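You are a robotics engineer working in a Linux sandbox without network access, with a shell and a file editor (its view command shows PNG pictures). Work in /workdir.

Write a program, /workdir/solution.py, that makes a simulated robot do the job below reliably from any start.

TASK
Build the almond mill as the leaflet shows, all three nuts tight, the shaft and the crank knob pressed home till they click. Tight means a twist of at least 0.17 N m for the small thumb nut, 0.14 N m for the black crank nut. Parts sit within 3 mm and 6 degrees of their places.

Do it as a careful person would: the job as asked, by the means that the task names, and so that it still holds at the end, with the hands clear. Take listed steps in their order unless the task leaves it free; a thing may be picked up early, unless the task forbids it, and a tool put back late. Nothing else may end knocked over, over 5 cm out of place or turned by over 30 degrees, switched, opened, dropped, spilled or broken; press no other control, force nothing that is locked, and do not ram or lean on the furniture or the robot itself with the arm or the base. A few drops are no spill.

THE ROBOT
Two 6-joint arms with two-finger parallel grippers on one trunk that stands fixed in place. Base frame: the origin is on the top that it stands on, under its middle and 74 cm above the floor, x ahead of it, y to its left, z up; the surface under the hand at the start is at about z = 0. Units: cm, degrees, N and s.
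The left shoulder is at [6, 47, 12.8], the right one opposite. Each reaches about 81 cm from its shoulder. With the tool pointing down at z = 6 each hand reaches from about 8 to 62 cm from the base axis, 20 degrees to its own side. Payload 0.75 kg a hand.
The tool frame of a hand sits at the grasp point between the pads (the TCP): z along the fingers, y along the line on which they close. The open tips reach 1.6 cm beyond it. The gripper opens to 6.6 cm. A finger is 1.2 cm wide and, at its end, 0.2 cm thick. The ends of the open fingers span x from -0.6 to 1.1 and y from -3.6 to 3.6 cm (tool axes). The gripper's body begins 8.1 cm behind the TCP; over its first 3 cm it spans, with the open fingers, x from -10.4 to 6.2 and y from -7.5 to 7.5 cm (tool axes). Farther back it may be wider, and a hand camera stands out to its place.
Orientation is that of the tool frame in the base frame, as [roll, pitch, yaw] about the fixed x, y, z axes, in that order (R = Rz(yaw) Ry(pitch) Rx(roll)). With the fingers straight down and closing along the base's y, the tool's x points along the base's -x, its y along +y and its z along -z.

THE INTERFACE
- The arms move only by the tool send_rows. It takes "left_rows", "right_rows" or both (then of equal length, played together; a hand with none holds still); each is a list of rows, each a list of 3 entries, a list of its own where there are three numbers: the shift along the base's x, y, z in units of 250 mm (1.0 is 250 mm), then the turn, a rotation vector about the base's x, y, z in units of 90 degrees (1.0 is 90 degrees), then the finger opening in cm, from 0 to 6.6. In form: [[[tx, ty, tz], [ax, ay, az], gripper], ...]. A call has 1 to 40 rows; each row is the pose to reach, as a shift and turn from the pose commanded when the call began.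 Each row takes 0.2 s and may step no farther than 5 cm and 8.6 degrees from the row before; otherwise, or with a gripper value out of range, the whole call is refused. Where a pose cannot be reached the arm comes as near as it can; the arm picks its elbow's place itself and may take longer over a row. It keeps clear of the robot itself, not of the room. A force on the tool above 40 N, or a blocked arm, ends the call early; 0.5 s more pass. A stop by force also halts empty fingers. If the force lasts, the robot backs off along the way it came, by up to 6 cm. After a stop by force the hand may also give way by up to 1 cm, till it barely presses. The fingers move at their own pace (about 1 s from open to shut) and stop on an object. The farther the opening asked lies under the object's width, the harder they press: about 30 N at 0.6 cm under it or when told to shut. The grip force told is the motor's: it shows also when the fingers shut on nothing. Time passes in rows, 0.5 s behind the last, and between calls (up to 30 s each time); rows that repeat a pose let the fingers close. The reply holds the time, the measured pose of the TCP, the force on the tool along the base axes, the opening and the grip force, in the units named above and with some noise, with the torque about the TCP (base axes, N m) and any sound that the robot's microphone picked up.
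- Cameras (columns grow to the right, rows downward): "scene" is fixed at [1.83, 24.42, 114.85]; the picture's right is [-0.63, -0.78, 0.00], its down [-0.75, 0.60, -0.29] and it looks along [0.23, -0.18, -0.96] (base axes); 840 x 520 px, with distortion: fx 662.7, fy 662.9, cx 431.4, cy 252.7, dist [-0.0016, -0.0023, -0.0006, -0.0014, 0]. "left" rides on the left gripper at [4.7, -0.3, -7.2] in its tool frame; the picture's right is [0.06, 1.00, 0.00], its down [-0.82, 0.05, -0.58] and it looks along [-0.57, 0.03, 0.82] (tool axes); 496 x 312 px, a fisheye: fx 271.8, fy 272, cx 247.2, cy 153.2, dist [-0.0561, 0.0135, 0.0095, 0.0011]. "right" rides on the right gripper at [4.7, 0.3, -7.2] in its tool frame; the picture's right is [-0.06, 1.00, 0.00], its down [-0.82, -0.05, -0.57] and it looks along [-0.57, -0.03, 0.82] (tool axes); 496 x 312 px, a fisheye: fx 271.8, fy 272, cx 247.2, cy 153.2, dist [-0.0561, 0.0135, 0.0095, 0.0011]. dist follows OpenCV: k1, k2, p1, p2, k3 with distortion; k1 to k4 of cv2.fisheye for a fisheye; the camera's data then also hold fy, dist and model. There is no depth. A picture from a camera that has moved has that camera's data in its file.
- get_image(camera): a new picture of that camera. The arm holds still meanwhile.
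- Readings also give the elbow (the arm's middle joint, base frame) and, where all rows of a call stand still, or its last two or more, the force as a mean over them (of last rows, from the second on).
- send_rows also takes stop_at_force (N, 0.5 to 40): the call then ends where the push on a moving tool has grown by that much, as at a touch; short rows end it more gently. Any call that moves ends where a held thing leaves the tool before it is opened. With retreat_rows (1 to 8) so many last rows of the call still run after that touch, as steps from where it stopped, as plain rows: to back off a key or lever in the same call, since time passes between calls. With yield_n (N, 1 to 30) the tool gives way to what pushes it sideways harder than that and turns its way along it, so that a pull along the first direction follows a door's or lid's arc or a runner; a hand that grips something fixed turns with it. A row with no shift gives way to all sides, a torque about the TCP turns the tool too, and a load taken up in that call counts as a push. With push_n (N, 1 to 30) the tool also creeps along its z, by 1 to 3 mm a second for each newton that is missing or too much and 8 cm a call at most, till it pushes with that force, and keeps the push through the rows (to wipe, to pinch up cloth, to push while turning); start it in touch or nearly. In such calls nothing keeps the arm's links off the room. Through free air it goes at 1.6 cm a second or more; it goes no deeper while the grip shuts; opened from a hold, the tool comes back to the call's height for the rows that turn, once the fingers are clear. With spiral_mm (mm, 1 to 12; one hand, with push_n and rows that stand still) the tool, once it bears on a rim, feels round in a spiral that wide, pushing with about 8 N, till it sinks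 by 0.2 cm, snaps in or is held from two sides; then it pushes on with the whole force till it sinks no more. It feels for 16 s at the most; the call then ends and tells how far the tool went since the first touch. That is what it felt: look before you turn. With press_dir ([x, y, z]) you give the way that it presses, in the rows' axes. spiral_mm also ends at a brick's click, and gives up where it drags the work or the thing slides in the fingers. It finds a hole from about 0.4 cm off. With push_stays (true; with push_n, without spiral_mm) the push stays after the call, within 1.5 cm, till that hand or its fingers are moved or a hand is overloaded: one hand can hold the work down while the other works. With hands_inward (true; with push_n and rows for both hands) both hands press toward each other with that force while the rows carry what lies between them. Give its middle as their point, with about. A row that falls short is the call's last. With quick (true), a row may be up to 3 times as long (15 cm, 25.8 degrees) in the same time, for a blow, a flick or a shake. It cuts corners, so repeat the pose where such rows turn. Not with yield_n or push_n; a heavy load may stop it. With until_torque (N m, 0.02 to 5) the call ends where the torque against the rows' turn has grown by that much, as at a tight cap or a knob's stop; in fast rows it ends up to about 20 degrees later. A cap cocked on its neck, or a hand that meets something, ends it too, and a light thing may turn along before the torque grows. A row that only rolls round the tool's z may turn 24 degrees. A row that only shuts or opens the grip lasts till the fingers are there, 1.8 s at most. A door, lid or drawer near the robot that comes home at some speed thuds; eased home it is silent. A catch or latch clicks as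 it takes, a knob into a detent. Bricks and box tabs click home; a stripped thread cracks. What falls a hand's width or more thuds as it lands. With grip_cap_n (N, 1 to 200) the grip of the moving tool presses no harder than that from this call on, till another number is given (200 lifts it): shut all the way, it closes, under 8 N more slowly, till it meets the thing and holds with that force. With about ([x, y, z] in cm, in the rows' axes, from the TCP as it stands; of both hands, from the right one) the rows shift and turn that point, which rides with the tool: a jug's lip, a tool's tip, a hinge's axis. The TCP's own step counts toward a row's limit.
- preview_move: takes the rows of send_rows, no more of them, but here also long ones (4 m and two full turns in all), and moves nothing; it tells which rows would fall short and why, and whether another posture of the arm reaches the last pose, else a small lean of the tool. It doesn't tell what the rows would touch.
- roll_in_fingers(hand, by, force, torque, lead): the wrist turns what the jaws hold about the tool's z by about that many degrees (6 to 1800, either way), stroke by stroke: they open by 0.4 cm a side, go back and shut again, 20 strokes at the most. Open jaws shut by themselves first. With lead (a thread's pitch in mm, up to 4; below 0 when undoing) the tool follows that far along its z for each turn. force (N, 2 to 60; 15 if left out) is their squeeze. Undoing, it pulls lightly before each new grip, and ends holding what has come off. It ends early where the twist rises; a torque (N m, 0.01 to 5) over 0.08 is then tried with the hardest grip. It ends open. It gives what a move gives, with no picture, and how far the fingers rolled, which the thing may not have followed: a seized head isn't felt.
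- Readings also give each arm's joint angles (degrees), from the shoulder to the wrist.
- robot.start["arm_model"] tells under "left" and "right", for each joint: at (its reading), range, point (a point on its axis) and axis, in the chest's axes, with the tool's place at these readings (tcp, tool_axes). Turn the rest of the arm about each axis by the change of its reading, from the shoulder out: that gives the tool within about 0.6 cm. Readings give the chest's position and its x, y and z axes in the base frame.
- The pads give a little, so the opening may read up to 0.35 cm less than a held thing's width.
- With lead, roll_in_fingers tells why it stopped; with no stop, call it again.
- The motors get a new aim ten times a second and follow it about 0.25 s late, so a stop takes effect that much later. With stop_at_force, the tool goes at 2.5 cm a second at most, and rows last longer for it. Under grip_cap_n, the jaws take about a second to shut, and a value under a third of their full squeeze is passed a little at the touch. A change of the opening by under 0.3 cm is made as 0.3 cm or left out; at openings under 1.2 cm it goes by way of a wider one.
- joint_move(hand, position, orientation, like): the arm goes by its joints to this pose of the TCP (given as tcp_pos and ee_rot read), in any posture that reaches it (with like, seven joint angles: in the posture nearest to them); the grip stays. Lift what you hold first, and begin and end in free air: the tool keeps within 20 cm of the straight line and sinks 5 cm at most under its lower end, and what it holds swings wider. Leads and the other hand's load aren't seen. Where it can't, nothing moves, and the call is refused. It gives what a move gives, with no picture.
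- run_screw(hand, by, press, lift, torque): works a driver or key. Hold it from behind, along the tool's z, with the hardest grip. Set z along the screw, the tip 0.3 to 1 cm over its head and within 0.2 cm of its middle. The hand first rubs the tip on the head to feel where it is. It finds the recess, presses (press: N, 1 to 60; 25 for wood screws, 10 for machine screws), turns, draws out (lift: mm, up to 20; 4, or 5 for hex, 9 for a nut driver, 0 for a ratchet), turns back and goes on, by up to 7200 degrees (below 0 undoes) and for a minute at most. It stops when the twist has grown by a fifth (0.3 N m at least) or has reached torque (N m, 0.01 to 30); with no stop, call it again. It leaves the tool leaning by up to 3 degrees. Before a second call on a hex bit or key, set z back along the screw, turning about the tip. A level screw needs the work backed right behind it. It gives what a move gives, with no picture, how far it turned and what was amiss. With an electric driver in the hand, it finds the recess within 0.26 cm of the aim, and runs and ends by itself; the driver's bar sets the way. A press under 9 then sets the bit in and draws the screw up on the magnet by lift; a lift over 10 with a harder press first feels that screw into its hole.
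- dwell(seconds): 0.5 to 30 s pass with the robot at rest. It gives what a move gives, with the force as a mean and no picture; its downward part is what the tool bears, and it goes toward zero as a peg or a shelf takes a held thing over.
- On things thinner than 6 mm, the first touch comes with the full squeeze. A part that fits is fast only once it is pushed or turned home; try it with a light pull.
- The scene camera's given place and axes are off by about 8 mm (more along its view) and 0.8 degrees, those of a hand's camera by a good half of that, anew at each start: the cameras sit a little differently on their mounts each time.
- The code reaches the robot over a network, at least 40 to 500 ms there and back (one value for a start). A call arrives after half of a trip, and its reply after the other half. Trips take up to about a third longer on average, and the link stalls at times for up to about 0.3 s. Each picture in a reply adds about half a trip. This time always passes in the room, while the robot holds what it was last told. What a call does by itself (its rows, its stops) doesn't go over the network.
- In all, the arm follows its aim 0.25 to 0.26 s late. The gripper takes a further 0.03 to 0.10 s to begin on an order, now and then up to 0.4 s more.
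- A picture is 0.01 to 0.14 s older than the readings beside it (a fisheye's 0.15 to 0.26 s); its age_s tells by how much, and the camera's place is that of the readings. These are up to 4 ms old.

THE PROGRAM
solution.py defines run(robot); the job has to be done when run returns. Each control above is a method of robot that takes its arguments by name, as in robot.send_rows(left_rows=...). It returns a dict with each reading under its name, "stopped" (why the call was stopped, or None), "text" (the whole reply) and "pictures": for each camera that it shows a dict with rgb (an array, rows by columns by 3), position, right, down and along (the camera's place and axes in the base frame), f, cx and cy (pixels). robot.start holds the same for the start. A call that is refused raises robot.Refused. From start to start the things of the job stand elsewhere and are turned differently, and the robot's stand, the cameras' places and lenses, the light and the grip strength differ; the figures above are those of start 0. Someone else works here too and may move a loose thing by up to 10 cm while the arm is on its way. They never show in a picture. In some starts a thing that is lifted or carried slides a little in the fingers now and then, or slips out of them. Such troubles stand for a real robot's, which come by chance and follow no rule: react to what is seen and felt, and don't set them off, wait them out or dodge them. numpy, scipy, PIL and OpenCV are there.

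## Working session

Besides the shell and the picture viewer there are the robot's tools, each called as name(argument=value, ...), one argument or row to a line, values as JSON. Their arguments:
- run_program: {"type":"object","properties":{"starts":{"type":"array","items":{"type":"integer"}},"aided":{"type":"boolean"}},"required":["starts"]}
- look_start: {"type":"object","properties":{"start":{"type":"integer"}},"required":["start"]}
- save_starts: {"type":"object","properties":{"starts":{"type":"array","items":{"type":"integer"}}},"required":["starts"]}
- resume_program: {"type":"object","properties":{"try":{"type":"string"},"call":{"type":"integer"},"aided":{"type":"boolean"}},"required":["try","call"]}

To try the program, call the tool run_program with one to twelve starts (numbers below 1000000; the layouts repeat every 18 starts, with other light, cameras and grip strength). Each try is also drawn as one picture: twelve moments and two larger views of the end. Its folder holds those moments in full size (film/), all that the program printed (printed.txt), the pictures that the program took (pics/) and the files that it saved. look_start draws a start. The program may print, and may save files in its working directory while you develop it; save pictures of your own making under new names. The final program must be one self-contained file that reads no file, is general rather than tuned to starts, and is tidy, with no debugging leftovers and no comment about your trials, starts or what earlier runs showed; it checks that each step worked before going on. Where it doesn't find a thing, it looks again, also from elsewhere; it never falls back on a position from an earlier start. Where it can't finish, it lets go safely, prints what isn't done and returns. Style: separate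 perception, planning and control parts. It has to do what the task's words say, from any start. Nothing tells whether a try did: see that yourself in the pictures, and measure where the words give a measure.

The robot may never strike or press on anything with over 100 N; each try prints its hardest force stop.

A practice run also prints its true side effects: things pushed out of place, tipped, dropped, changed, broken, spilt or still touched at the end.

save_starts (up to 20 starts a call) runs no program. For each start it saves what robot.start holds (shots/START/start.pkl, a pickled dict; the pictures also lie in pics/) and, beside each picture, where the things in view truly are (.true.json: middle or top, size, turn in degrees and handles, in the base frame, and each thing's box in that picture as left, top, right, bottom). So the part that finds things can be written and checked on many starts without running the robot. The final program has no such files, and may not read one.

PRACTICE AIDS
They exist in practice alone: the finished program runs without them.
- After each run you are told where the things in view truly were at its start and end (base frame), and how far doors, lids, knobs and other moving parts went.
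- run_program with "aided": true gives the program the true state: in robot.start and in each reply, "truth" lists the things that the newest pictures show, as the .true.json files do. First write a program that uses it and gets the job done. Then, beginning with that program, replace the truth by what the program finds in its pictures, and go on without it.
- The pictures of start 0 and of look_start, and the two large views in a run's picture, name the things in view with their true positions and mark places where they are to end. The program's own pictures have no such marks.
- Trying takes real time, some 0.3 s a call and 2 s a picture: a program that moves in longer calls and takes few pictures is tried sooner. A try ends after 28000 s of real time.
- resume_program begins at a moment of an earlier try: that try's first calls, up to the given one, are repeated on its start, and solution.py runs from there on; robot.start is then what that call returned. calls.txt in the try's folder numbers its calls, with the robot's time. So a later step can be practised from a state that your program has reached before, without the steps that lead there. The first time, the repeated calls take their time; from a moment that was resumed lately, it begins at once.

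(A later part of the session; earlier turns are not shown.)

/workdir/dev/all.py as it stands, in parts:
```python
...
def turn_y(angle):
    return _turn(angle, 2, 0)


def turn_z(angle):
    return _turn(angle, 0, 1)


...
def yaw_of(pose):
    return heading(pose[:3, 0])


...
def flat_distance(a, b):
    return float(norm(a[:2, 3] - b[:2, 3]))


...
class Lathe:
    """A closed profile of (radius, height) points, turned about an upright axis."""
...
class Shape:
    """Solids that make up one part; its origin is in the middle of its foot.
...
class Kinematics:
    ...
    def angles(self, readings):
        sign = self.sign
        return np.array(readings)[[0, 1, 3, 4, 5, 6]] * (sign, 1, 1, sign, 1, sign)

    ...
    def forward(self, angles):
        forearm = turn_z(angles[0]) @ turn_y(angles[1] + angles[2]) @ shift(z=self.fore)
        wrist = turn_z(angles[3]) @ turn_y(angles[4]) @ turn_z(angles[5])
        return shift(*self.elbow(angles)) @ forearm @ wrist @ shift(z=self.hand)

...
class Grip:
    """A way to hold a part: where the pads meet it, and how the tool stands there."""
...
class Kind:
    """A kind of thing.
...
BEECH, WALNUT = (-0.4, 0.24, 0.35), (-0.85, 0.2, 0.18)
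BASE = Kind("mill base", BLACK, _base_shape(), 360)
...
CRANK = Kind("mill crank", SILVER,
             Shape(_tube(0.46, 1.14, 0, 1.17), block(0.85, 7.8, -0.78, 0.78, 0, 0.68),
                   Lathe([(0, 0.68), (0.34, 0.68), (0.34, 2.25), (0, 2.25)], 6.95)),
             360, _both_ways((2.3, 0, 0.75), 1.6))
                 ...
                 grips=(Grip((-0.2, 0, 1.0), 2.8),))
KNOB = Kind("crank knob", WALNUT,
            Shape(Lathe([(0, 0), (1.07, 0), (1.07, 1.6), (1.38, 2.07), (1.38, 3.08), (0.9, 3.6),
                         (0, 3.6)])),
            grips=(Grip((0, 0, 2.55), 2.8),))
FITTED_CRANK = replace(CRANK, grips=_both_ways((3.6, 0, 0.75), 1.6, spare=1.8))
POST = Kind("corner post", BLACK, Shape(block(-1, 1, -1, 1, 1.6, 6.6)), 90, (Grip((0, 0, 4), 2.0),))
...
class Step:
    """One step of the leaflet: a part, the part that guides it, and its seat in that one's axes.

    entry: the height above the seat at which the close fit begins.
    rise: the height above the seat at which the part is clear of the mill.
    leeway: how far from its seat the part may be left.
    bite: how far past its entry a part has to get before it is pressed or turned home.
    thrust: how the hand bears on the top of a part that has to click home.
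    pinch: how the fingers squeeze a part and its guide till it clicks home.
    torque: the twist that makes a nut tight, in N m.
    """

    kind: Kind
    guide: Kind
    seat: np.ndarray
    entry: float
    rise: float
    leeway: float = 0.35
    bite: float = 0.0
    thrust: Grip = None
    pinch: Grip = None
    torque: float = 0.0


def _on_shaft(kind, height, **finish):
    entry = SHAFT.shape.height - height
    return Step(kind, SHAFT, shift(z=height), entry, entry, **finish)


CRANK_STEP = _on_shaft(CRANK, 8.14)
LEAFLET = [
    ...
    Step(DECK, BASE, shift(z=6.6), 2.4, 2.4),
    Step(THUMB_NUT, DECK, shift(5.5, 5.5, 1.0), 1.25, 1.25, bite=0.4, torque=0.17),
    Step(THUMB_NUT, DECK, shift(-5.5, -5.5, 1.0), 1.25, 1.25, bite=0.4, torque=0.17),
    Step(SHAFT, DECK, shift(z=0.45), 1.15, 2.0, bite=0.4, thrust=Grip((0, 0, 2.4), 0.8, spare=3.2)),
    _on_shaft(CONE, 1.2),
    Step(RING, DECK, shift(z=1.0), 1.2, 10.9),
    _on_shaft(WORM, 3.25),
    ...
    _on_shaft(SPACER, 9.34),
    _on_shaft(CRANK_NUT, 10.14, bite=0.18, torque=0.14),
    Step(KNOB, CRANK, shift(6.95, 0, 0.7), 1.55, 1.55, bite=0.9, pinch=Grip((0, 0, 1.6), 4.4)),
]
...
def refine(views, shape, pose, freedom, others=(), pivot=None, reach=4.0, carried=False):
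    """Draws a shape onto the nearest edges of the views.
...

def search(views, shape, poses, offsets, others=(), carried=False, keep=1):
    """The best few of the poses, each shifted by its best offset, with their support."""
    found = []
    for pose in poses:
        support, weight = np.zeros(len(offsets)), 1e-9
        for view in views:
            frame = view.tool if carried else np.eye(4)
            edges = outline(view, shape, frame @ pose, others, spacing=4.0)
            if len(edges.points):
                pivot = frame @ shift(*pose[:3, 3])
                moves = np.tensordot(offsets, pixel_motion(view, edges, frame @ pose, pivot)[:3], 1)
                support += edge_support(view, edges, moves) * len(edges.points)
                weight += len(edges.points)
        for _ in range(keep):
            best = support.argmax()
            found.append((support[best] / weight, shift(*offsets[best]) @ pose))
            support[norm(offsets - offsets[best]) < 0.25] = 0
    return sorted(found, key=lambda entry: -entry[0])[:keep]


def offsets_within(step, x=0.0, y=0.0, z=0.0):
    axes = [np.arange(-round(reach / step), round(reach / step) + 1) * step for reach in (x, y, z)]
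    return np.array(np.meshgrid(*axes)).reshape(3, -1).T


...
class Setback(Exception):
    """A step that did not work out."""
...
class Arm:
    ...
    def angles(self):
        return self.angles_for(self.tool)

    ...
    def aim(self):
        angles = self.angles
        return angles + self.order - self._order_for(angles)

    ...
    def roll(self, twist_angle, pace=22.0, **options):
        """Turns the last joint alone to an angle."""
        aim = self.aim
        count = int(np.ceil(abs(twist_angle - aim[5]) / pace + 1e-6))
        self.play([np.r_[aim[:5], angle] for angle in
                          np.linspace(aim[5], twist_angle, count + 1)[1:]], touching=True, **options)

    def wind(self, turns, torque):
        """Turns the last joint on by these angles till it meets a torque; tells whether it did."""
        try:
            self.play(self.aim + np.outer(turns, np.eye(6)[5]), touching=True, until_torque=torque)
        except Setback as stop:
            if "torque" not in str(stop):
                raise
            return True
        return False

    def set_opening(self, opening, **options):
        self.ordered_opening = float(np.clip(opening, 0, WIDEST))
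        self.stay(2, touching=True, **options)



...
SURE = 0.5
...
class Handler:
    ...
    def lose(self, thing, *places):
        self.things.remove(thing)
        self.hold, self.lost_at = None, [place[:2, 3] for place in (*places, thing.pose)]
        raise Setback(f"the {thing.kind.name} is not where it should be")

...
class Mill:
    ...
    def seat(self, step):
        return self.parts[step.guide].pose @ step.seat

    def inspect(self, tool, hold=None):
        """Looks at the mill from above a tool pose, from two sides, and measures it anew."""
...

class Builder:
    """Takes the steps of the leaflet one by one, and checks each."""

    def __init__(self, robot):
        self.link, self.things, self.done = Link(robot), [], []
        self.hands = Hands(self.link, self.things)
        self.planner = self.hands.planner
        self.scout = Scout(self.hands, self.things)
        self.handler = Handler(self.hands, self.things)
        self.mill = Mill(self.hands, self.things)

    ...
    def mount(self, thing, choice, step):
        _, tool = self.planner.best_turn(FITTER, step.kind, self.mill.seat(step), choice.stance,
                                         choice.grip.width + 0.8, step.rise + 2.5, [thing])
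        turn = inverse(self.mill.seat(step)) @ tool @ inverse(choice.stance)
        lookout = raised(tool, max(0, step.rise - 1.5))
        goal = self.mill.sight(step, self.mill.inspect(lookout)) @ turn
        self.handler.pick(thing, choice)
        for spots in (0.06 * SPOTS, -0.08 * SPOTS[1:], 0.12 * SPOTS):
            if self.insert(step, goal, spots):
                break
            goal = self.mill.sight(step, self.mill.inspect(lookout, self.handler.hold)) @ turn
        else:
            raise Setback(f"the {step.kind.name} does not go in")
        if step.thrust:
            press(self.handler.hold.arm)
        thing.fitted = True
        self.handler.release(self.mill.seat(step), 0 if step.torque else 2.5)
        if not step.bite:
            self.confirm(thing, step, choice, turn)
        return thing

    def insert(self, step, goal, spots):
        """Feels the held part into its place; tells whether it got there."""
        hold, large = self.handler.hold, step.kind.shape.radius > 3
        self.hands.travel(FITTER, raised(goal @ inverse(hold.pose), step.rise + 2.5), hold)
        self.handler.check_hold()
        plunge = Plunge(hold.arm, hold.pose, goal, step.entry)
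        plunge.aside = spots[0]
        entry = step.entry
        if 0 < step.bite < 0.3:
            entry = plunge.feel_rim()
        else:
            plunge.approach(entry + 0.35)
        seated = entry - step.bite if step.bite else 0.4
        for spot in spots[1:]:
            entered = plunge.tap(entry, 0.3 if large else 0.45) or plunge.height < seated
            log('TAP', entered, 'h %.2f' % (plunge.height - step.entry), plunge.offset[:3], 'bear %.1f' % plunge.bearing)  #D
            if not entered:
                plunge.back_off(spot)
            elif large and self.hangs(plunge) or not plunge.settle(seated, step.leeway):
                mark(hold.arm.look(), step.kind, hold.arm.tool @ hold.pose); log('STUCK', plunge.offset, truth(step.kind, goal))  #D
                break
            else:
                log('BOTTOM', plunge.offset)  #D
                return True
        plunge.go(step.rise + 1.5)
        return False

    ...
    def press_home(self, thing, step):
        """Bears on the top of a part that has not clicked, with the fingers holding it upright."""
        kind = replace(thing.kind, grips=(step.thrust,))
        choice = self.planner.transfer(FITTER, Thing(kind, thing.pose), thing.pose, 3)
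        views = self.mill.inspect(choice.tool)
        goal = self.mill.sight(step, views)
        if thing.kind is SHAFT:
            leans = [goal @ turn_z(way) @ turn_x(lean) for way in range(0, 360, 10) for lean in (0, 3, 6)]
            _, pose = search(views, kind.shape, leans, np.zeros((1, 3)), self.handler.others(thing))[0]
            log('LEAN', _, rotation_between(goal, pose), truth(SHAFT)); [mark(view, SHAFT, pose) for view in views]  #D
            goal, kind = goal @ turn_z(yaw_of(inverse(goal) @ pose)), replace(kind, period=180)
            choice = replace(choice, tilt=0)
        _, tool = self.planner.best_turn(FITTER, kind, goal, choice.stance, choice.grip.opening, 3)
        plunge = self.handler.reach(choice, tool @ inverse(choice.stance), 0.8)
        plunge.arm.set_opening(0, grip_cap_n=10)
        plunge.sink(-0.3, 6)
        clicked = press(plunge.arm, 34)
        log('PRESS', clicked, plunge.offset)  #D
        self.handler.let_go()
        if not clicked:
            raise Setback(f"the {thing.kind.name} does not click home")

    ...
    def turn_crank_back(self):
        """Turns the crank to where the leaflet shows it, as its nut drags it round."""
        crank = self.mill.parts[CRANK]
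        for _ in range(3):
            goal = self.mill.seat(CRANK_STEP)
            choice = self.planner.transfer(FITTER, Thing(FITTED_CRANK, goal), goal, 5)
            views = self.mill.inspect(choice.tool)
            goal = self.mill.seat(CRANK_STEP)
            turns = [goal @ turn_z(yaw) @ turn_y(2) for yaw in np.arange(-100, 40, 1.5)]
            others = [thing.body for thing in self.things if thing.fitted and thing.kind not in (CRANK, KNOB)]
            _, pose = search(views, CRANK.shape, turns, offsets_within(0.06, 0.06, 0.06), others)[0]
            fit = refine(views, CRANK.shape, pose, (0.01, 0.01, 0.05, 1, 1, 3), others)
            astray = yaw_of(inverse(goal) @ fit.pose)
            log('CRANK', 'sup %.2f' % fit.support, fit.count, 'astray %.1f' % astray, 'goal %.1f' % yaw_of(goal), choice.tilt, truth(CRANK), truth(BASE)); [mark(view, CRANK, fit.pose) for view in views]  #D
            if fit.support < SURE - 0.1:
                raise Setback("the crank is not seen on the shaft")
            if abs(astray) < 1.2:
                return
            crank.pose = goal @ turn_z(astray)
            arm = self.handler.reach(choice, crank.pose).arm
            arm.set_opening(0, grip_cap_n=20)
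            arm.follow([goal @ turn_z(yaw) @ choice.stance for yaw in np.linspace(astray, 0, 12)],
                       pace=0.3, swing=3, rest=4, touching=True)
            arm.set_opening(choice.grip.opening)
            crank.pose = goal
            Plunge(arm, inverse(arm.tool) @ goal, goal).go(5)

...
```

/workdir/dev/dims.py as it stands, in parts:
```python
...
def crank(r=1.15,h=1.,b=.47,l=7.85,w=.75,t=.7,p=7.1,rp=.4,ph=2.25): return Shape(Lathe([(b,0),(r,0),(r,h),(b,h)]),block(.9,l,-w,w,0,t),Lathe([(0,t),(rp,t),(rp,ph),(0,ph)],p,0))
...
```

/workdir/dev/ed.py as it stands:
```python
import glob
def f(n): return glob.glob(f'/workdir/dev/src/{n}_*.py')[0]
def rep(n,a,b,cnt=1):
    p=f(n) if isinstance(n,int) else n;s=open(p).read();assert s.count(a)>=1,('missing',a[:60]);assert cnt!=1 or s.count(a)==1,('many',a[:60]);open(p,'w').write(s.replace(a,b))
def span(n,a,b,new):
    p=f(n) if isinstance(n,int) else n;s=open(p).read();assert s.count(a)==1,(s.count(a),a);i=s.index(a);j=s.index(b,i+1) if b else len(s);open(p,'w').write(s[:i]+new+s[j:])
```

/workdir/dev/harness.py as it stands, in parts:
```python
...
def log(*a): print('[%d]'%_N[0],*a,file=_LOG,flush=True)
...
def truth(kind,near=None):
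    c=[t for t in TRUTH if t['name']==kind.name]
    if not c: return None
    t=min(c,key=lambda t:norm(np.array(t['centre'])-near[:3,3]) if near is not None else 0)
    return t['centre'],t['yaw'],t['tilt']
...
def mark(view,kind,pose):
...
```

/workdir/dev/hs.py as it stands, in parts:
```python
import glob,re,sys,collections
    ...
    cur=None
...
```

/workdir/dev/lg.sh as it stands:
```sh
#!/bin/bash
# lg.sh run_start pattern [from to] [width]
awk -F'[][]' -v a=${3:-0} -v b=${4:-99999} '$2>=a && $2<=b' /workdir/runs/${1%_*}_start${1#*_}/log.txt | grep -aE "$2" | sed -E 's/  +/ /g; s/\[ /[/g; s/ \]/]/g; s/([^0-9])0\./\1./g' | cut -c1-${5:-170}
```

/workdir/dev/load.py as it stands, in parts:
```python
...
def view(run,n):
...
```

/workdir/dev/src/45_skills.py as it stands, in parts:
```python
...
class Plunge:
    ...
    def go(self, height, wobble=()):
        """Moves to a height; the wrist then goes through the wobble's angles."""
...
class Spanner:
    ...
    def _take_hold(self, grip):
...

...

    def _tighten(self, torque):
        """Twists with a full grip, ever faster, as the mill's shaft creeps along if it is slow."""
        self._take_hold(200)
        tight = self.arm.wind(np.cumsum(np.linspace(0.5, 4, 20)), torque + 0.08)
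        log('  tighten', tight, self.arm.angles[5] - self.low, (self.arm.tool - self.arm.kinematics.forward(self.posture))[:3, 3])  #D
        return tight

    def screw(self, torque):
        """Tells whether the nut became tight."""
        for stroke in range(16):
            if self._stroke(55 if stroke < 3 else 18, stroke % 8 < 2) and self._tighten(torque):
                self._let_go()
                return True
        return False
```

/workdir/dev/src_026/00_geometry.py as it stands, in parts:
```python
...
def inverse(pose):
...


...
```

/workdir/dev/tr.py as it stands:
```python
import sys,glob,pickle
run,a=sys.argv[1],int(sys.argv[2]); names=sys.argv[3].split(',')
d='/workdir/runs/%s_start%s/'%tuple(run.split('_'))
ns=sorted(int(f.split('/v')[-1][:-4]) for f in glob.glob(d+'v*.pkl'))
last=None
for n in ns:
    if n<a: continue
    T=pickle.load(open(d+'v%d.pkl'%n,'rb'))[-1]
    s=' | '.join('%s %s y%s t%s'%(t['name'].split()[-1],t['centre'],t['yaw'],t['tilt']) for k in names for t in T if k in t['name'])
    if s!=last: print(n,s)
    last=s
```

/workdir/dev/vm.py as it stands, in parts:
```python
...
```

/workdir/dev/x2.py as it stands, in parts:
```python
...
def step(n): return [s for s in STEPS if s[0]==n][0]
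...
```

```bash
cd /workdir/dev; ./lg.sh 033_27 '^\[[0-9]+\] ([A-Z=]|  (tighten|home))|heard|stopped' 1206 99999 250 | grep -v TRACK | head -70
```

```text
[1209] RIM -.06 [.08 .51 .01 1.1] 6.459610222792953
[1213] TAP True h -.49 [-.01 .05 -.18] bear 5.3
[1213] BOTTOM [-.01 .05 -.18 .67]
[1356] M 200 .5 16 Tz .13 lag .35 [. -.01] shaft (-119.0, 0) nut 37.0 rel 156.0 -> shaft (-126.0, 0) nut 30.0 rel 156.0
[1363] M 200 1 12 Tz .19 lag .65 [.01 -.01] shaft (-126.0, 0) nut 30.0 rel 156.0 -> shaft (-137.0, 0) nut 19.0 rel 156.0
[1370] M 200 2 8 Tz .15 lag .63 [-.01 .02] shaft (-137.0, 0) nut 19.0 rel 156.0 -> shaft (-151.0, 0) nut 5.0 rel 156.0
[1377] M 200 2.5 8 Tz .15 lag .71 [-.07 -.12] shaft (-150.0, 0) nut 6.0 rel 156.0 -> shaft (-161.0, 0) nut -5.0 rel 156.0
[1384] M 200 3 6 Tz .34 lag .90 [-.18 -.25] shaft (-161.0, 0) nut -4.0 rel 157.0 -> shaft (-166.0, 0) nut -10.0 rel 156.0
[1391] M 200 4 5 Tz .31 lag .72 [-.08 -.14] shaft (-166.0, 0) nut -10.0 rel 156.0 -> shaft (-174.0, 0) nut -18.0 rel 156.0
[1398] M 24 5 4 Tz .18 lag .75 [-.03 -.02] shaft (-174.0, 0) nut -18.0 rel 156.0 -> shaft (-180.0, 0) nut -24.0 rel 156.0
[1405] M 200 5 4 Tz .15 lag .61 [-.05 -.05] shaft (-180.0, 0) nut -24.0 rel 156.0 -> shaft (173.0, 0) nut -31.0 rel 156.0
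[1407] SCREW True (np.float64(-153.0), np.float64(153.0))
[1412] CRANK sup .51 334 astray -3.0 goal -86.6 15 ([31.4, 3.1, 16.2], -91.0, 2) ([31.4, 6.5, 4.5], -87.0, 0)
[1425] CRANK sup .54 335 astray .4 goal -86.8 15 ([31.6, 3.1, 16.2], -87.0, 2) ([31.4, 6.5, 4.5], -87.0, 0)
[1425] CHECKPOINT 17 cpu 8 09:57:26
[1425] ===== crank knob left cost 3.7 tilt -25 spot False
[1429] MOUTH sup .67 253 [-.04 .16 -.] [1.94 .91 .54]
[1431] SEEN crank knob 1 sup .58 159 [.02 -.08 .] [9.14 33.38 1.86] yaw -75.0 tilt .0 ([10.0, 33.3, 1.8], 136.0, 0)
[1438] SEEN crank knob 2 sup .62 283 [.02 .02 .04] [9.16 33.4 1.91] yaw -75.0 tilt .0 None
[1442] GRIPPED crank knob w 2.66 sup .65 120 moved [-. -. -.] d [-.02 .01 -.1]
[1445] HELD crank knob w 2.66 sup [.88 .89 .88] took 0 same [-. -. -.] slid -.05 swung .6 [31.21 -.04 21.66] yaw 93.5 tilt 2.0 None
[1449] TAP False h -.33 [-.06 -.01 .05] bear 2.0
[1452] TAP True h -.48 [-.04 .03 .16] bear 1.7
[1453] BOTTOM [-.08 .01 .12 .29]
[1456] ===== PINCH right 1.370492926199082 Grip(point=(0, 0, 1.6), width=4.4, yaw=90, lean=90, spare=1.6) [44.35 20.23 115.18 121.93 62.41 -53.46]
[1459] SIDE sup .79 150 [.2 -.31 .02] [.46 .37 .]
[1460] home [.13 .09 .47]
[1461] home [-.07 . .03]
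[1462] SIDE sup .79 329 [.21 -.28 .01] [.88 .26 .]
[1463] home [.05 .1 .44]
[1464] home [.09 .01 .18]
[1467] . send r 2 {'grip_cap_n': 24} t 2122.1 [32.24, -1.57, 17.74] F [-.9, -2.6, -4.4] Tz .07 w 4.33 19.0 heard: snap
[1475] CRANK sup .47 71 astray -95.8 goal -86.8 15 ([31.6, 3.1, 16.2], -87.0, 2) ([31.4, 6.5, 4.5], -87.0, 0)
[1488] CRANK sup .45 86 astray -98.4 goal -86.8 15 ([33.9, 4.1, 16.2], -44.0, 2) ([31.4, 6.5, 4.5], -87.0, 0)
[1502] CRANK sup .52 76 astray -101.1 goal -86.8 15 ([34.0, 4.3, 16.2], -41.0, 2) ([31.4, 6.5, 4.5], -87.0, 0)
[1512] END
```

```bash
cd /workdir/dev; ls /workdir/runs/033_start27/v14*.pkl | sed 's/.*v//; s/.pkl//' | tr '\n' ' '; python3 vm.py 033_start27:1423,1425,1473,1475,1459,1462 z=1.0 cols=3
```

```text
1410 1412 1423 1425 1427 1429 1431 1438 1442 1445 1459 1462 1473 1475 1486 1488 
```

View /workdir/v/a.png

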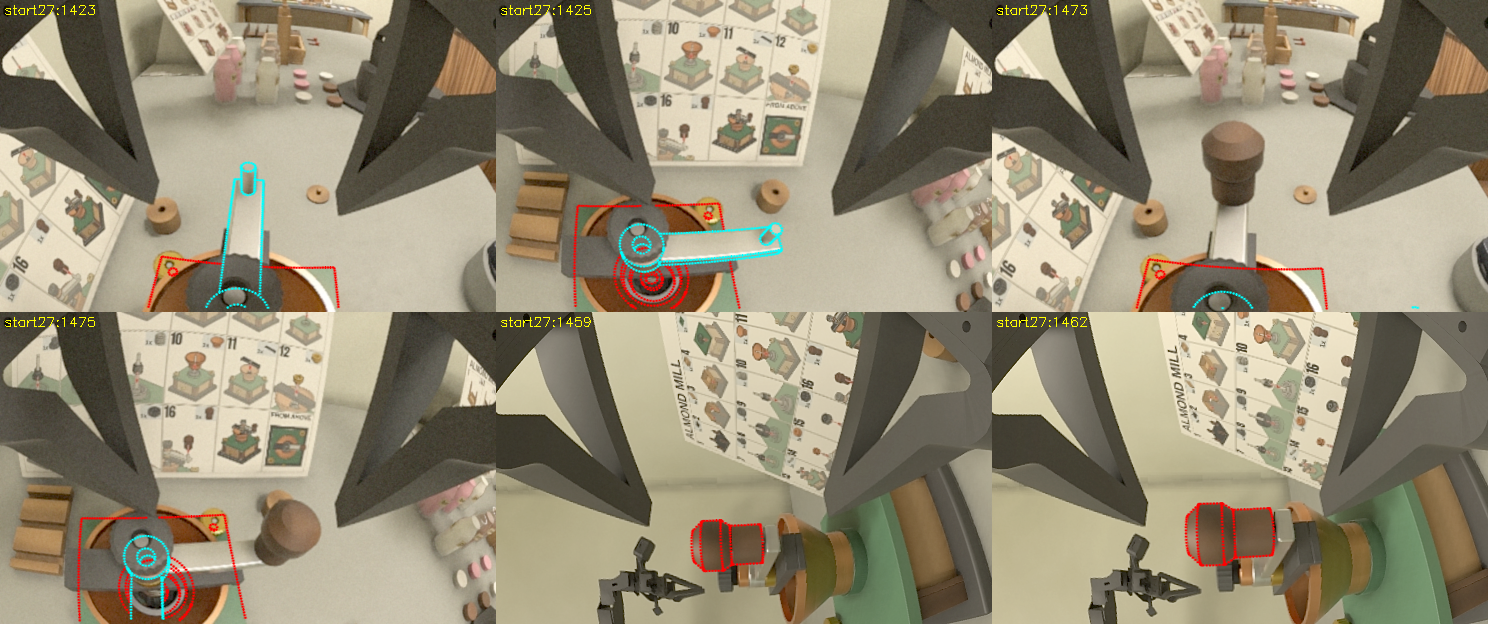

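```bash
cd /workdir/dev; python3 - <<'E'
from ed import *
span(40,'    def wind(self','    def set_opening(self','')
span(45,'    def _tighten(self','    def screw(self','''    def _tighten(self, torque):
        """Twists with a full grip in ever longer jerks, as the shaft creeps along if they are slow."""
        arm = self.arm
        self._take_hold(200)
        start = arm.tool
        for jerk in (3, 3, 3, 4, 4, 5, 5, 6):
            arm.roll(arm.aim[5] + jerk)
            log('  tighten aim %.1f lag %.2f Tz %.2f' % (arm.aim[5], arm.aim[5] - arm.angles[5], arm.torque), (arm.tool - arm.kinematics.forward(self.posture))[:3, 3], arm.opening)  #D
            if arm.torque - self.FRICTION > 1.5 * torque:
                return True
            if flat_distance(arm.tool, start) > 0.4:
                break
        return False

''')
rep(20,'''def search(views, shape, poses, offsets, others=(), carried=False, keep=1):
    """The best few of the poses, each shifted by its best offset, with their support."""
    found = []
    for pose in poses:
        support, weight = np.zeros(len(offsets)), 1e-9
''','''def search(views, shape, poses, offsets, others=(), carried=False, keep=1, doubt=1e-9):
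    """The best few of the poses, each shifted by its best offset, with their support.

    doubt: a number of edge points counted as not found, against poses that are hardly in view.
    """
    found = []
    for pose in poses:
        support, weight = np.zeros(len(offsets)), doubt
''')
rep(17,'''KNOB = Kind("crank knob", WALNUT,
            Shape(Lathe([(0, 0), (1.07, 0), (1.07, 1.6), (1.38, 2.07), (1.38, 3.08), (0.9, 3.6),
                         (0, 3.6)])),
            grips=(Grip((0, 0, 2.55), 2.8),))
''','''KNOB_PROFILE = np.array([(0, 0), (1.07, 0), (1.07, 1.6), (1.38, 2.07), (1.38, 3.08), (0.9, 3.6),
                         (0, 3.6)])
KNOB = Kind("crank knob", WALNUT, Shape(Lathe(KNOB_PROFILE)), grips=(Grip((0, 0, 2.55), 2.8),))
CRANK_WITH_KNOB = Shape(*CRANK.shape.solids[:2], Lathe(KNOB_PROFILE + (0, 0.75), 6.95))
''')
span(50,'''            turns = [goal @ turn_z(yaw) @ turn_y(2)''','''            if abs(astray) < 1.2:''','''            astray = self.mill.crank_turn(views)
''')
rep(50,'''            views = self.mill.inspect(choice.tool)
            goal = self.mill.seat(CRANK_STEP)
            astray = self.mill.crank_turn(views)
''','''            astray = self.mill.crank_turn(self.mill.inspect(choice.tool))
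''')
rep(50,'''            crank.pose = goal @ turn_z(astray)
''','''            goal = self.mill.seat(CRANK_STEP)
            crank.pose = goal @ turn_z(astray)
''')
rep(50,'''

class Builder:''','''
    def crank_turn(self, views):
        """By how many degrees the crank is turned from where the leaflet shows it."""
        goal, shape = self.seat(CRANK_STEP), CRANK_WITH_KNOB if KNOB in self.parts else CRANK.shape
        others = [thing.body for thing in self.things if thing.fitted and thing.kind not in (CRANK, KNOB)]
        turns = [goal @ turn_z(yaw) @ turn_y(CRANK_DROOP) for yaw in np.arange(-100, 40, 1.5)]
        _, pose = search(views, shape, turns, offsets_within(0.06, 0.06, 0.06), others, doubt=60)[0]
        fit = refine(views, shape, pose, (0.03, 0.03, 0.05, 1, 1, 3), others)
        log('CRANK', 'sup %.2f' % fit.support, fit.count, 'astray %.1f' % yaw_of(inverse(goal) @ fit.pose), 'goal %.1f' % yaw_of(goal), truth(CRANK), truth(BASE)); [mark(view, CRANK, fit.pose) for view in views]  #D
        if fit.support < SURE - 0.15:
            raise Setback("the crank is not seen on the shaft")
        return yaw_of(inverse(goal) @ fit.pose)


class Builder:''')
rep(18,'CRANK_STEP = ','''# Degrees by which the crank hangs down in the play that its nut leaves.
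CRANK_DROOP = 2
CRANK_STEP = ''')
E
for s in 18 26; do n=$(ls /workdir/runs/030_start$s/state_09_* | sed 's/.*_//; s/.pkl//'); ./lg.sh 030_$s '^\[[0-9]+\] ([A-Z=])' $n 99999 130| grep -v TRACK | head -14 | tail -12;  python3 tr.py 030_$s $n 'cone,ring' | head -8; done
```

```text
[709] ===== ring burr left cost 1.4 tilt 7 spot False
[715] SEEN ring burr 1 sup .53 283 [-.08 -.06 -.] [15.87 -8.78 1.13] yaw -75.0 tilt .0 ([15.8, -8.7, 1.1], -176.0, 0)
[721] SEEN ring burr 2 sup .60 631 [.06 -.01 -.08] [15.93 -8.78 1.05] yaw -75.0 tilt .0 ([15.8, -8.7, 1.1], -176.0, 0)
[725] GRIPPED ring burr w 4.38 sup .67 350 moved [-. .01 .] d [-.16 .03 -.21]
[728] HELD ring burr w 4.38 sup [.59 .6 .65] took 0 same [-. -.01 -.01] slid -.03 swung -1.4 [35.26 9.64 21.71] yaw -50.6 tilt .6 
[733] TAP True h -.57 [-. -.07 -.06] bear 4.7
[734] JIG [.09 .01 .48 .63]
[735] JIG [.08 .01 .51 .63]
[736] JIG [.1 -. .29 .63]
[737] JIG [.13 .02 .34 .63]
[738] STUCK [.13 .02 .34 .63] ([35.3, 9.6, 9.4], -153.0, 2)
[745] HELD ring burr w 4.38 sup [.63 .65 .63] took 0 same [. .01 .01] slid .04 swung .7 [35.21 9.68 21.95] yaw -50.4 tilt .4 ([35.
709 burr [35.2, 9.7, 9.3] y-118.0 t0 | burr [15.8, -8.7, 1.1] y-176.0 t0
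728 burr [35.2, 9.7, 9.3] y-118.0 t0 | burr [35.3, 9.6, 21.7] y-152.0 t0
738 burr [35.2, 9.7, 9.3] y-118.0 t0 | burr [35.3, 9.6, 9.4] y-153.0 t2
741 burr [35.2, 9.7, 9.3] y-118.0 t0 | burr [35.4, 9.6, 21.1] y-153.0 t2
743 burr [35.2, 9.7, 9.3] y-118.0 t0 | burr [35.5, 9.6, 21.2] y132.0 t9
745 burr [35.2, 9.7, 9.3] y-118.0 t0 | burr [35.2, 9.7, 21.9] y-153.0 t2
760 burr [35.2, 9.7, 9.3] y-118.0 t0 | burr [35.3, 9.6, 9.4] y-153.0 t2
763 burr [35.2, 9.7, 9.3] y-118.0 t0 | burr [35.3, 9.6, 21.5] y-153.0 t2
[749] ===== ring burr right cost .0 tilt 0 spot [14. -6.]
[752] SEEN ring burr 1 sup .71 275 [.1 -.12 -.] [11.98 -10.12 1.13] yaw 75.0 tilt .0 ([12.0, -10.1, 1.1], 151.0, 0)
[758] SEEN ring burr 2 sup .63 613 [-.04 .1 .03] [11.94 -10.02 1.16] yaw 75.0 tilt .0 ([12.0, -10.1, 1.1], 151.0, 0)
[762] GRIPPED ring burr w 4.36 sup .63 329 moved [.01 -.04 .] d [.02 -.03 -.07]
[765] HELD ring burr w 4.36 sup [.73 .76 .69] took 0 same [. .01 .01] slid .05 swung .5 [13.91 -6. 3.48] yaw 75.1 tilt .2 ([14.0, 
[772] ===== ring burr left cost 1.2 tilt 7 spot False
[779] SEEN ring burr 1 sup .55 278 [-.09 -.22 -.] [13.91 -6.22 1.1] yaw -75.0 tilt .0 ([14.0, -6.2, 1.1], 151.0, 0)
[785] SEEN ring burr 2 sup .64 612 [.01 .03 -.21] [13.92 -6.19 .89] yaw -75.0 tilt .0 ([14.0, -6.2, 1.1], 151.0, 0)
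[789] GRIPPED ring burr w 4.34 sup .64 343 moved [.01 .09 -.] d [-.1 .07 -.2]
[792] HELD ring burr w 4.34 sup [.69 .69 .68] took 0 same [. -.02 .01] slid .03 swung .4 [30.74 5.25 21.65] yaw -63.1 tilt .9 ([31
[797] TAP True h -.58 [.01 -. .11] bear .4
[800] JIG [.15 -.03 .12 .58]
749 burr [31.0, 5.3, 9.3] y-159.0 t0 | burr [12.0, -10.1, 1.1] y151.0 t0
765 burr [31.0, 5.3, 9.3] y-159.0 t0 | burr [14.0, -6.1, 3.4] y151.0 t0
775 burr [31.0, 5.3, 9.3] y-159.0 t0 | burr [14.0, -6.2, 1.1] y151.0 t0
789 burr [31.0, 5.3, 9.3] y-159.0 t0 | burr [14.0, -6.1, 1.1] y151.0 t0
792 burr [31.0, 5.3, 9.3] y-159.0 t0 | burr [31.0, 5.4, 21.6] y163.0 t1
807 burr [31.0, 5.3, 9.3] y-159.0 t0 | burr [31.0, 5.2, 9.3] y163.0 t0
810 burr [31.0, 5.3, 9.3] y-159.0 t0 | burr [31.1, 5.3, 21.2] y163.0 t1
812 burr [31.0, 5.3, 9.3] y-159.0 t0 | burr [31.0, 5.0, 21.1] y-123.0 t8
```

```bash
cd /workdir/dev; for s in 18 23 26 27 28 29 30 31 33 34 35; do n=$(ls /workdir/runs/030_start$s/state_09_* | sed 's/.*_//; s/.pkl//'); m=$(ls /workdir/runs/030_start$s/state_10_* | sed 's/.*_//; s/.pkl//'); echo -n "$s: "; ./lg.sh 030_$s '===== ring burr left|GRIPPED|STUCK|BOTTOM' $((n)) $m 200 | sed -E 's/.*=====.*(tilt [-0-9]+).*/\1/; s/.*GRIPPED.* (d .*)/\1/; s/^\[[0-9]+\] //; s/STUCK \[[^ ]+ [^ ]+ [^ ]+ /S[/;s/BOTTOM \[[^ ]+ [^ ]+ [^ ]+ /B[/; s/\(\[[^ ]+ [^ ]+ /(/' | tr '\n' ' '; echo; done; python3 vm.py 030_start18:738 030_start26:807 z=1.5 cols=2 raw=1
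```

```text
18: tilt 7 d [-.16 .03 -.21] S[.63] (9.4], -153.0, 2) S[.63] (9.4], -153.0, 2) S[.6] (9.4], -153.0, 1) tilt 7 d [-.07 .02 -.06] S[.42] (9.2], -154.0, 1) B[.39] 
23: tilt 7 d [-.1 .01 .] B[.36] 
26: d [.02 -.03 -.07] tilt 7 d [-.1 .07 -.2] S[.56] (9.3], 163.0, 0) S[.54] (9.3], 163.0, 0) S[.51] (9.3], 163.0, 0) tilt 7 d [-.32 .05 -.29] S[.67] (9.4], 162.0, 1) S[.67] (9.4], 162.0, 1) S[.67] (9.4], 162.0, 0) tilt 7 d [-.06 .02 .] B[.32] 
27: tilt 7 d [-.13 .01 .01] B[.27] 
28: tilt 0 d [.07 -.02 .06] B[.24] 
29: d [-.16 -.01 -.06] tilt 0 d [. .02 -.04] B[.31] 
30: tilt 7 d [-.09 .02 -.11] B[.06] 
31: tilt 7 d [-.2 .02 -.11] S[.53] (9.3], 88.0, 1) S[.54] (9.2], 88.0, 1) S[.52] (9.2], 88.0, 1) tilt 7 d [-.06 .05 -.02] B[.4] 
33: d [-.05 -.01 -.1] tilt 0 d [-.09 -.02 -.01] B[.11] 
34: tilt 0 d [.01 .01 -.] B[.38] 
35: d [-.12 -.02 -.09] tilt 0 d [-.1 -.02 -.04] B[.27] 
```

View /workdir/v/a.png

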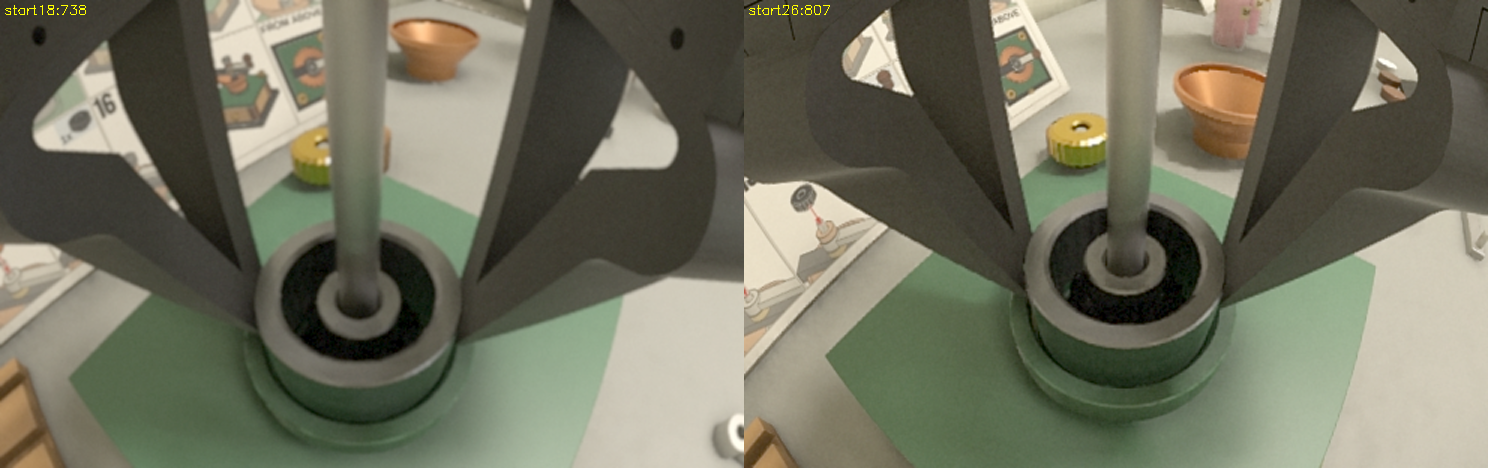

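```bash
cd /workdir/dev; python3 hs.py 030 | cut -c1-250 | head -90
```

```text
pa bot(36) -.20/-.12/.17 dz(36) -.30/-.06/.08 gs(36) .52/.78/.91 ps(36) .80/.90/.95 pxy(36) .07/.13/.27 pz(36) -.17/-.04/.14 tap(7) -.45/-.24/.02 w(36) .66/.68/.70
dr bot(12) -.13/-.07/-.01 dz(16) -.13/.38/.59 gs(16) .64/.80/.91 ps(14) .77/.85/.89 pxy(14) .02/.06/.14 pz(14) -.06/-.04/-.01 tap(1) -.27/-.27/-.27 w(16) .70/.72/.73
de bot(12) -.08/-.01/.07 dz(12) -.20/-.08/.01 gs(12) .61/.65/.75 ps(12) .62/.72/.83 pxy(12) .03/.14/.21 pz(12) -.11/.02/.21 w(12) 5.56/5.58/5.59
nu bot(23) .46/.51/.60 dz(32) -.20/-.07/.16 gs(32) .21/.67/.74 tap(16) -.25/-.17/-.03 w(32) .00/2.36/2.39
sh bot(11) .15/.22/.32 dz(11) -.23/-.02/.13 gs(11) .51/.65/.82 ps(11) .47/.59/.71 pxy(11) .02/.05/.08 pz(11) -.14/.04/.07 tap(5) -.13/-.08/.15 w(11) .65/.68/.70
co bot(11) -.07/.00/.11 dz(20) -.19/-.07/.45 gs(20) .28/.58/.72 ps(11) .59/.67/.70 pxy(11) .03/.04/.11 pz(11) -.17/-.06/.02 tap(1) -.07/-.07/-.07 w(20) 1.63/1.71/1.75
ri bot(11) .06/.31/.40 dz(19) -.29/-.06/.06 gs(19) .40/.64/.70 ps(11) .61/.70/.78 pxy(11) .03/.09/.14 pz(11) -.10/-.07/-.02 tap(1) -.28/-.28/-.28 w(19) 4.34/4.38/4.49
wo bot(11) -.10/.05/.15 dz(16) -.36/-.12/.01 gs(16) .39/.55/.64 ps(11) .51/.62/.71 pxy(11) .07/.13/.25 pz(11) -.20/-.01/.22 tap(1) -.35/-.35/-.35 w(16) 1.86/1.98/2.02
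ho bot(11) -.96/-.10/.14 dz(26) -.28/-.09/.05 gs(26) .21/.79/.87 ps(11) .79/.86/.91 pxy(11) .01/.09/.15 pz(11) .01/.07/.10 w(26) .15/.27/.37
br bot(11) .00/.05/.14 dz(23) -.27/-.09/.07 gs(23) .48/.74/.90 ps(13) .77/.83/.88 pxy(13) .01/.04/.13 pz(13) -.04/.02/.08 w(23) 2.32/2.35/2.38
bu bot(11) -.04/.04/.22 dz(16) -.23/-.07/.14 gs(16) .30/.74/.84 ps(11) .67/.78/.88 pxy(11) .02/.05/.10 pz(11) -.02/.03/.11 tap(1) -.26/-.26/-.26 w(16) 2.13/2.24/2.30
cr bot(11) -.07/.05/.10 dz(21) -.19/-.05/1.61 gs(21) .42/.62/.76 ps(12) .63/.71/.77 pxy(12) .02/.08/.14 pz(12) -.01/.07/.20 tap(2) -.01/.01/.03 w(21) .00/1.52/1.54
sp bot(11) -.75/.05/.14 dz(25) -.21/-.06/3.03 gs(25) .20/.72/.82 ps(11) .72/.78/.83 pxy(11) .02/.07/.13 pz(11) -.05/.14/.26 tap(2) -.30/-.29/-.28 w(25) .00/1.99/2.09
bn bot(5) -.40/.73/.76 dz(34) -.19/-.07/.04 gs(34) .31/.60/.77 tap(613) -.40/-.25/.29 w(34) 2.60/2.62/2.70
kn bot(3) -.02/.14/.17 dz(4) -.09/-.04/.01 gs(4) .68/.72/.80 ps(3) .10/.16/.18 pxy(3) .46/.55/.73 pz(3) -.01/.09/.11 tap(2) -.34/-.31/-.28 w(4) 2.62/2.65/2.66
```

```bash
cd /workdir/dev; python3 - <<'E'
from ed import *
rep(18,'''    bite: how far past its entry a part has to get before it is pressed or turned home.
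''','''    stop: the height above the seat from which on the part is caught, and may be let go.
''')
rep(18,'bite: float = 0.0','stop: float = 0.4')
rep(18,'1.25, 1.25, bite=0.4','1.25, 1.25, stop=0.85',2)
rep(18,'bite=0.4, thrust','stop=0.75, thrust')
rep(18,'bite=0.18','stop=0.98')
rep(18,'bite=0.9','stop=0.65')
rep(18,'1.2, 10.9)','1.2, 10.9, stop=0.72)')
rep(18,'''    torque: float = 0.0

''','''    torque: float = 0.0

    @property
    def drops_in(self):
        return not (self.thrust or self.pinch or self.torque)

''')
rep(50,'if not step.bite:','if step.drops_in:')
rep(50,'if 0 < step.bite < 0.3:','if entry - step.stop < 0.3:')
rep(50,'seated = entry - step.bite if step.bite else 0.4','seated = step.stop + entry - step.entry')
E
cat > t.py <<'E'
import glob,re,pickle,os
for d in sorted(glob.glob('/workdir/runs/02[4-9]_*')+glob.glob('/workdir/runs/030_*')):
    if not os.path.exists(d+'/log.txt'): continue
    L=open(d+'/log.txt',errors='ignore').read().split('\n');kind=None;tg=None
    for i,l in enumerate(L):
        if 'GRIPPED' in l: kind=l.split('GRIPPED ')[1].split(' w ')[0]; tg=[float(m.group(1)) for x in L[i-3:i] for m in [re.search(r' t ([\d.]+)',x)] if m][-1]; ng=int(l[1:].split(']')[0])
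        if 'left the tool' in l:
            n=int(l[1:].split(']')[0]);m=re.search(r' t ([\d.]+) (\[.*?\])',l);row=re.search(r'row (\d+)',l).group(1)
            after=None
            for k in sorted(int(f.split('/v')[-1][:-4]) for f in glob.glob(d+'/v*.pkl')):
                if n<k<n+70:
                    T=[t for t in pickle.load(open(d+'/v%d.pkl'%k,'rb'))[-1] if t['name']==kind]
                    if T: 
                        p=eval(m.group(2));t=min(T,key=lambda t:(t['centre'][0]-p[0])**2+(t['centre'][1]-p[1])**2);after=t['centre'],t['tilt'];break
            print(d[-11:],n,kind,'calls',n-ng,'row',row,'dt %.1f'%(float(m.group(1))-tg),m.group(2),after)
E
python3 t.py
```

```text
/026_start1 388 small thumb nut calls 122 row 1 dt 159.3 [36.14, 9.38, 9.84] NoneTraceback (most recent call last):
  File "/workdir/dev/t.py", line 15, in <module>
    print(d[-11:],n,kind,'calls',n-ng,'row',row,'dt %.1f'%(float(m.group(1))-tg),m.group(2),after)
                                                                 ^^^^^^^
AttributeError: 'NoneType' object has no attribute 'group'
```

```bash
cd /workdir/dev; sed -i "s/if 'left the tool' in l:/if 'left the tool' in l and '. send' in l:/" t.py; python3 t.py; echo; grep -ah "HELD.*took 1" /workdir/runs/02[89]*/log.txt /workdir/runs/030*/log.txt | sed -E 's/.*HELD (.*) w .* slid ([-0-9.]+).*/\1 \2/' | tr '\n' ';'
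```

```text
/026_start1 388 small thumb nut calls 122 row 1 dt 159.3 [36.14, 9.38, 9.84] None
/026_start1 389 small thumb nut calls 123 row 1 dt 160.6 [36.14, 9.49, 10.36] None
/026_start2 305 green deck plate calls 1 row 5 dt 2.8 [31.14, 42.41, 6.21] ([30.6, 42.5, 1.1], 0)
028_start19 261 small thumb nut calls 1 row 5 dt 2.1 [33.47, 27.38, 5.52] ([33.5, 27.2, 0.8], 0)
028_start25 509 small thumb nut calls 12 row 1 dt 19.8 [32.32, 16.98, 12.49] ([33.1, 16.9, 9.0], 0)
030_start18 1222 black crank nut calls 34 row 5 dt 49.3 [35.24, 9.38, 23.5] None
030_start29 1382 black crank nut calls 220 row 1 dt 240.3 [32.96, 9.89, 19.5] None
030_start29 1401 black crank nut calls 239 row 3 dt 267.5 [32.9, 9.81, 19.27] None
030_start29 1441 black crank nut calls 279 row 3 dt 318.0 [32.96, 10.36, 19.34] None
030_start29 1460 black crank nut calls 298 row 3 dt 345.9 [32.88, 9.69, 19.38] None
030_start29 1479 black crank nut calls 317 row 3 dt 372.9 [32.82, 9.7, 19.31] None
030_start30 875 copper hopper calls 2 row 5 dt 3.9 [22.85, 2.31, 18.8] ([18.1, 2.2, 2.4], 0)
030_start30 958 black bridge calls 2 row 6 dt 4.0 [16.27, -6.32, 15.81] ([18.8, -4.9, 0.7], 0)
030_start30 1214 black crank nut calls 2 row 5 dt 3.9 [29.74, -0.2, 7.09] None
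030_start32 454 small thumb nut calls 165 row 1 dt 190.3 [43.85, 3.59, 9.93] ([45.4, 5.3, 8.3], 0)
030_start32 493 small thumb nut calls 204 row 3 dt 237.6 [43.92, 5.51, 9.53] ([45.8, 4.8, 8.3], 0)
030_start34 1016 brass bush calls 33 row 1 dt 52.4 [37.45, -1.81, 2.43] ([34.7, 9.9, 14.5], 0)
030_start34 1250 black crank nut calls 66 row 5 dt 88.2 [35.01, 10.12, 24.92] None
030_start35 199 meal drawer calls 1 row 5 dt 2.5 [13.57, 21.02, 9.28] ([17.4, 20.3, 2.4], 0)

side panel 0.60;copper hopper 2.40;copper hopper 1.97;copper hopper 0.63;copper hopper 0.94;copper hopper -0.25;mill shaft -0.20;mill shaft -0.14;cone burr 0.14;side panel 0.08;side panel -0.06;side panel -0.09;small thumb nut 0.12;mill shaft -0.26;mill shaft 0.20;copper hopper 1.45;copper hopper 0.28;copper hopper -0.08;mill crank 0.02;side panel 0.15;side panel 0.17;side panel 0.17;mill shaft -0.16;copper hopper 0.18;copper hopper 2.20;side panel 0.14;side panel 0.11;side panel 0.11;side panel 0.24;small thumb nut 0.68;small thumb nut 0.08;cone burr -0.07;copper hopper 1.30;copper hopper 0.24;black bridge -0.03;brass bush 0.09;brass bush -0.17;brass bush 0.23;small thumb nut 0.05;mill shaft -0.05;copper hopper 0.17;copper hopper 0.19;black crank nut 0.13;black crank nut 0.14;copper hopper 0.14;copper spacer 0.78;black crank nut 0.09;black crank nut 0.09;black crank nut 0.07;copper hopper 0.18;copper hopper 0.25;black crank nut 0.31;black crank nut 0.22;black crank nut 0.09;black crank nut 0.09;black crank nut 0.17;cone burr -0.10;copper hopper 0.23;small thumb nut 0.19;copper hopper 0.21;black bridge 0.23;black crank nut 0.31;black crank nut 0.08;black crank nut 0.08;black crank nut 0.10;side panel 0.42;cone burr 0.27;copper hopper 0.23;black bridge 0.09;brass bush 0.07;black crank nut 0.07;black crank nut 0.09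;black crank nut 0.34;black crank nut 0.08;black crank nut 0.31;green deck plate 0.38;brass bush -0.11;side panel 0.48;copper hopper 0.30;copper hopper 1.84;copper hopper -0.37;black crank nut 0.11;black crank nut 0.09;black crank nut 0.32;black crank nut 0.26;
```

```bash
cd /workdir/dev; for s in 18 23 26 27 28 29 30 31 33 34 35; do ./lg.sh 030_$s '^\[[0-9]+\] (SEEN|GRIPPED|SETBACK|FOUND)' 0 1200 150 | grep -B1 -A1 'SETBACK.*\(not where\|taken for\)' | grep -v '^--' | sed -E "s/^/$s /; s/ yaw [-0-9.]+ tilt [-0-9.]+//; s/ is not where it should be//" | cut -c1-125; done
```

```text
26 [698] GRIPPED cone burr w 1.72 sup .28 130 moved [-. -.03 .] d [.18 .05 .45]
26 [698] SETBACK the cone burr
26 [705] FOUND cone burr [44.89 6.72 1.07] ([44.9, 6.7, 1.1], -140.0, 0)
27 [873] GRIPPED copper hopper w .19 sup .21 449 moved [.08 -.03 .] d [-.1 -.07 -.13]
27 [873] SETBACK the copper hopper
27 [881] FOUND copper hopper [15.55 -6.33 2.45] ([16.2, -6.4, 2.4], -33.0, 0)
27 [1121] GRIPPED copper spacer w .0 sup .82 81 moved [-. -.04 -.] d [-.19 -.2 3.03]
27 [1121] SETBACK the copper spacer
27 [1128] FOUND copper spacer [24.37 -9.25 .4] ([24.9, -9.4, .4], -72.0, 0)
28 [874] GRIPPED copper hopper w .22 sup .29 470 moved [.14 .01 .] d [.02 .04 -.12]
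28 [874] SETBACK the copper hopper
28 [882] FOUND copper hopper [16.3 -5.7 2.44] ([16.6, -5.9, 2.4], -64.0, 0)
29 [451] GRIPPED small thumb nut w .0 sup .21 27 moved [. -.14 -.] d [-.06 -.07 -.19]
29 [451] SETBACK the small thumb nut
29 [458] FOUND small thumb nut [45.5 33.44 .75] ([45.5, 33.8, .8], -161.0, 0)
30 [1155] GRIPPED copper spacer w 1.96 sup .20 112 moved [-. -.04 -.] d [-.34 .02 -.21]
30 [1155] SETBACK the copper spacer
30 [1164] FOUND copper spacer [25.7 -2.34 .4] ([26.5, -2.0, .4], 166.0, 0)
31 [957] GRIPPED copper hopper w .23 sup .23 508 moved [.04 -.01 .] d [-.06 -.07 -.04]
31 [957] SETBACK the copper hopper
31 [965] FOUND copper hopper [19.83 -3.56 2.47] ([19.8, -3.3, 2.4], -78.0, 0)
31 [1117] GRIPPED brass bush w 2.17 sup .30 118 moved [-. -.23 -.03] d [.16 .1 .14]
31 [1117] SETBACK the brass bush
31 [1124] FOUND brass bush [26.02 5.8 .75] ([25.9, 6.0, .8], -173.0, 0)
33 [816] GRIPPED copper hopper w .35 sup .24 407 moved [-.02 . .] d [-.1 -.03 -.23]
33 [816] SETBACK the copper hopper
33 [824] FOUND copper hopper [15.06 -2.5 2.36] ([15.3, -2.2, 2.4], 72.0, 0)
33 [1066] GRIPPED copper spacer w .0 sup .71 101 moved [-. -. .] d [.42 -. .92]
33 [1066] SETBACK the copper spacer
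33 [1073] FOUND copper spacer [47.28 3.14 .4] ([47.5, 3.6, .4], -107.0, 0)
33 [1090] GRIPPED copper spacer w .0 sup .30 87 moved [-. -.05 .] d [.34 -.01 .77]
33 [1090] SETBACK the copper spacer
33 [1097] FOUND copper spacer [47.31 3.05 .4] ([47.5, 3.5, .4], -108.0, 0)
33 [1114] GRIPPED copper spacer w .0 sup .67 99 moved [. . -.] d [.43 -.02 .91]
33 [1114] SETBACK the copper spacer
33 [1121] FOUND copper spacer [47.32 3.04 .4] ([47.5, 3.5, .4], -108.0, 0)
33 [1138] GRIPPED copper spacer w .0 sup .26 75 moved [. -.14 .] d [.22 -.06 .76]
33 [1138] SETBACK the copper spacer
33 [1145] FOUND copper spacer [47.26 2.83 .4] ([47.5, 3.3, .4], -108.0, 0)
34 [421] SEEN small thumb nut 1 sup .13 102 [-.45 1.08 -.] [14.25 38.13 .74] ([8.1, 30.7, .8], 86.0, 0)
34 [421] SETBACK the small thumb nut
34 [428] FOUND small thumb nut [8.46 30.61 .75] ([8.1, 30.7, .8], 86.0, 0)
34 [1033] GRIPPED mill crank w .0 sup .53 157 moved [. -.02 .] d [-.18 -.15 1.61]
34 [1033] SETBACK the mill crank
34 [1041] FOUND mill crank [38.43 -.66 1.13] ([37.9, -.8, 1.1], -18.0, 0)
```

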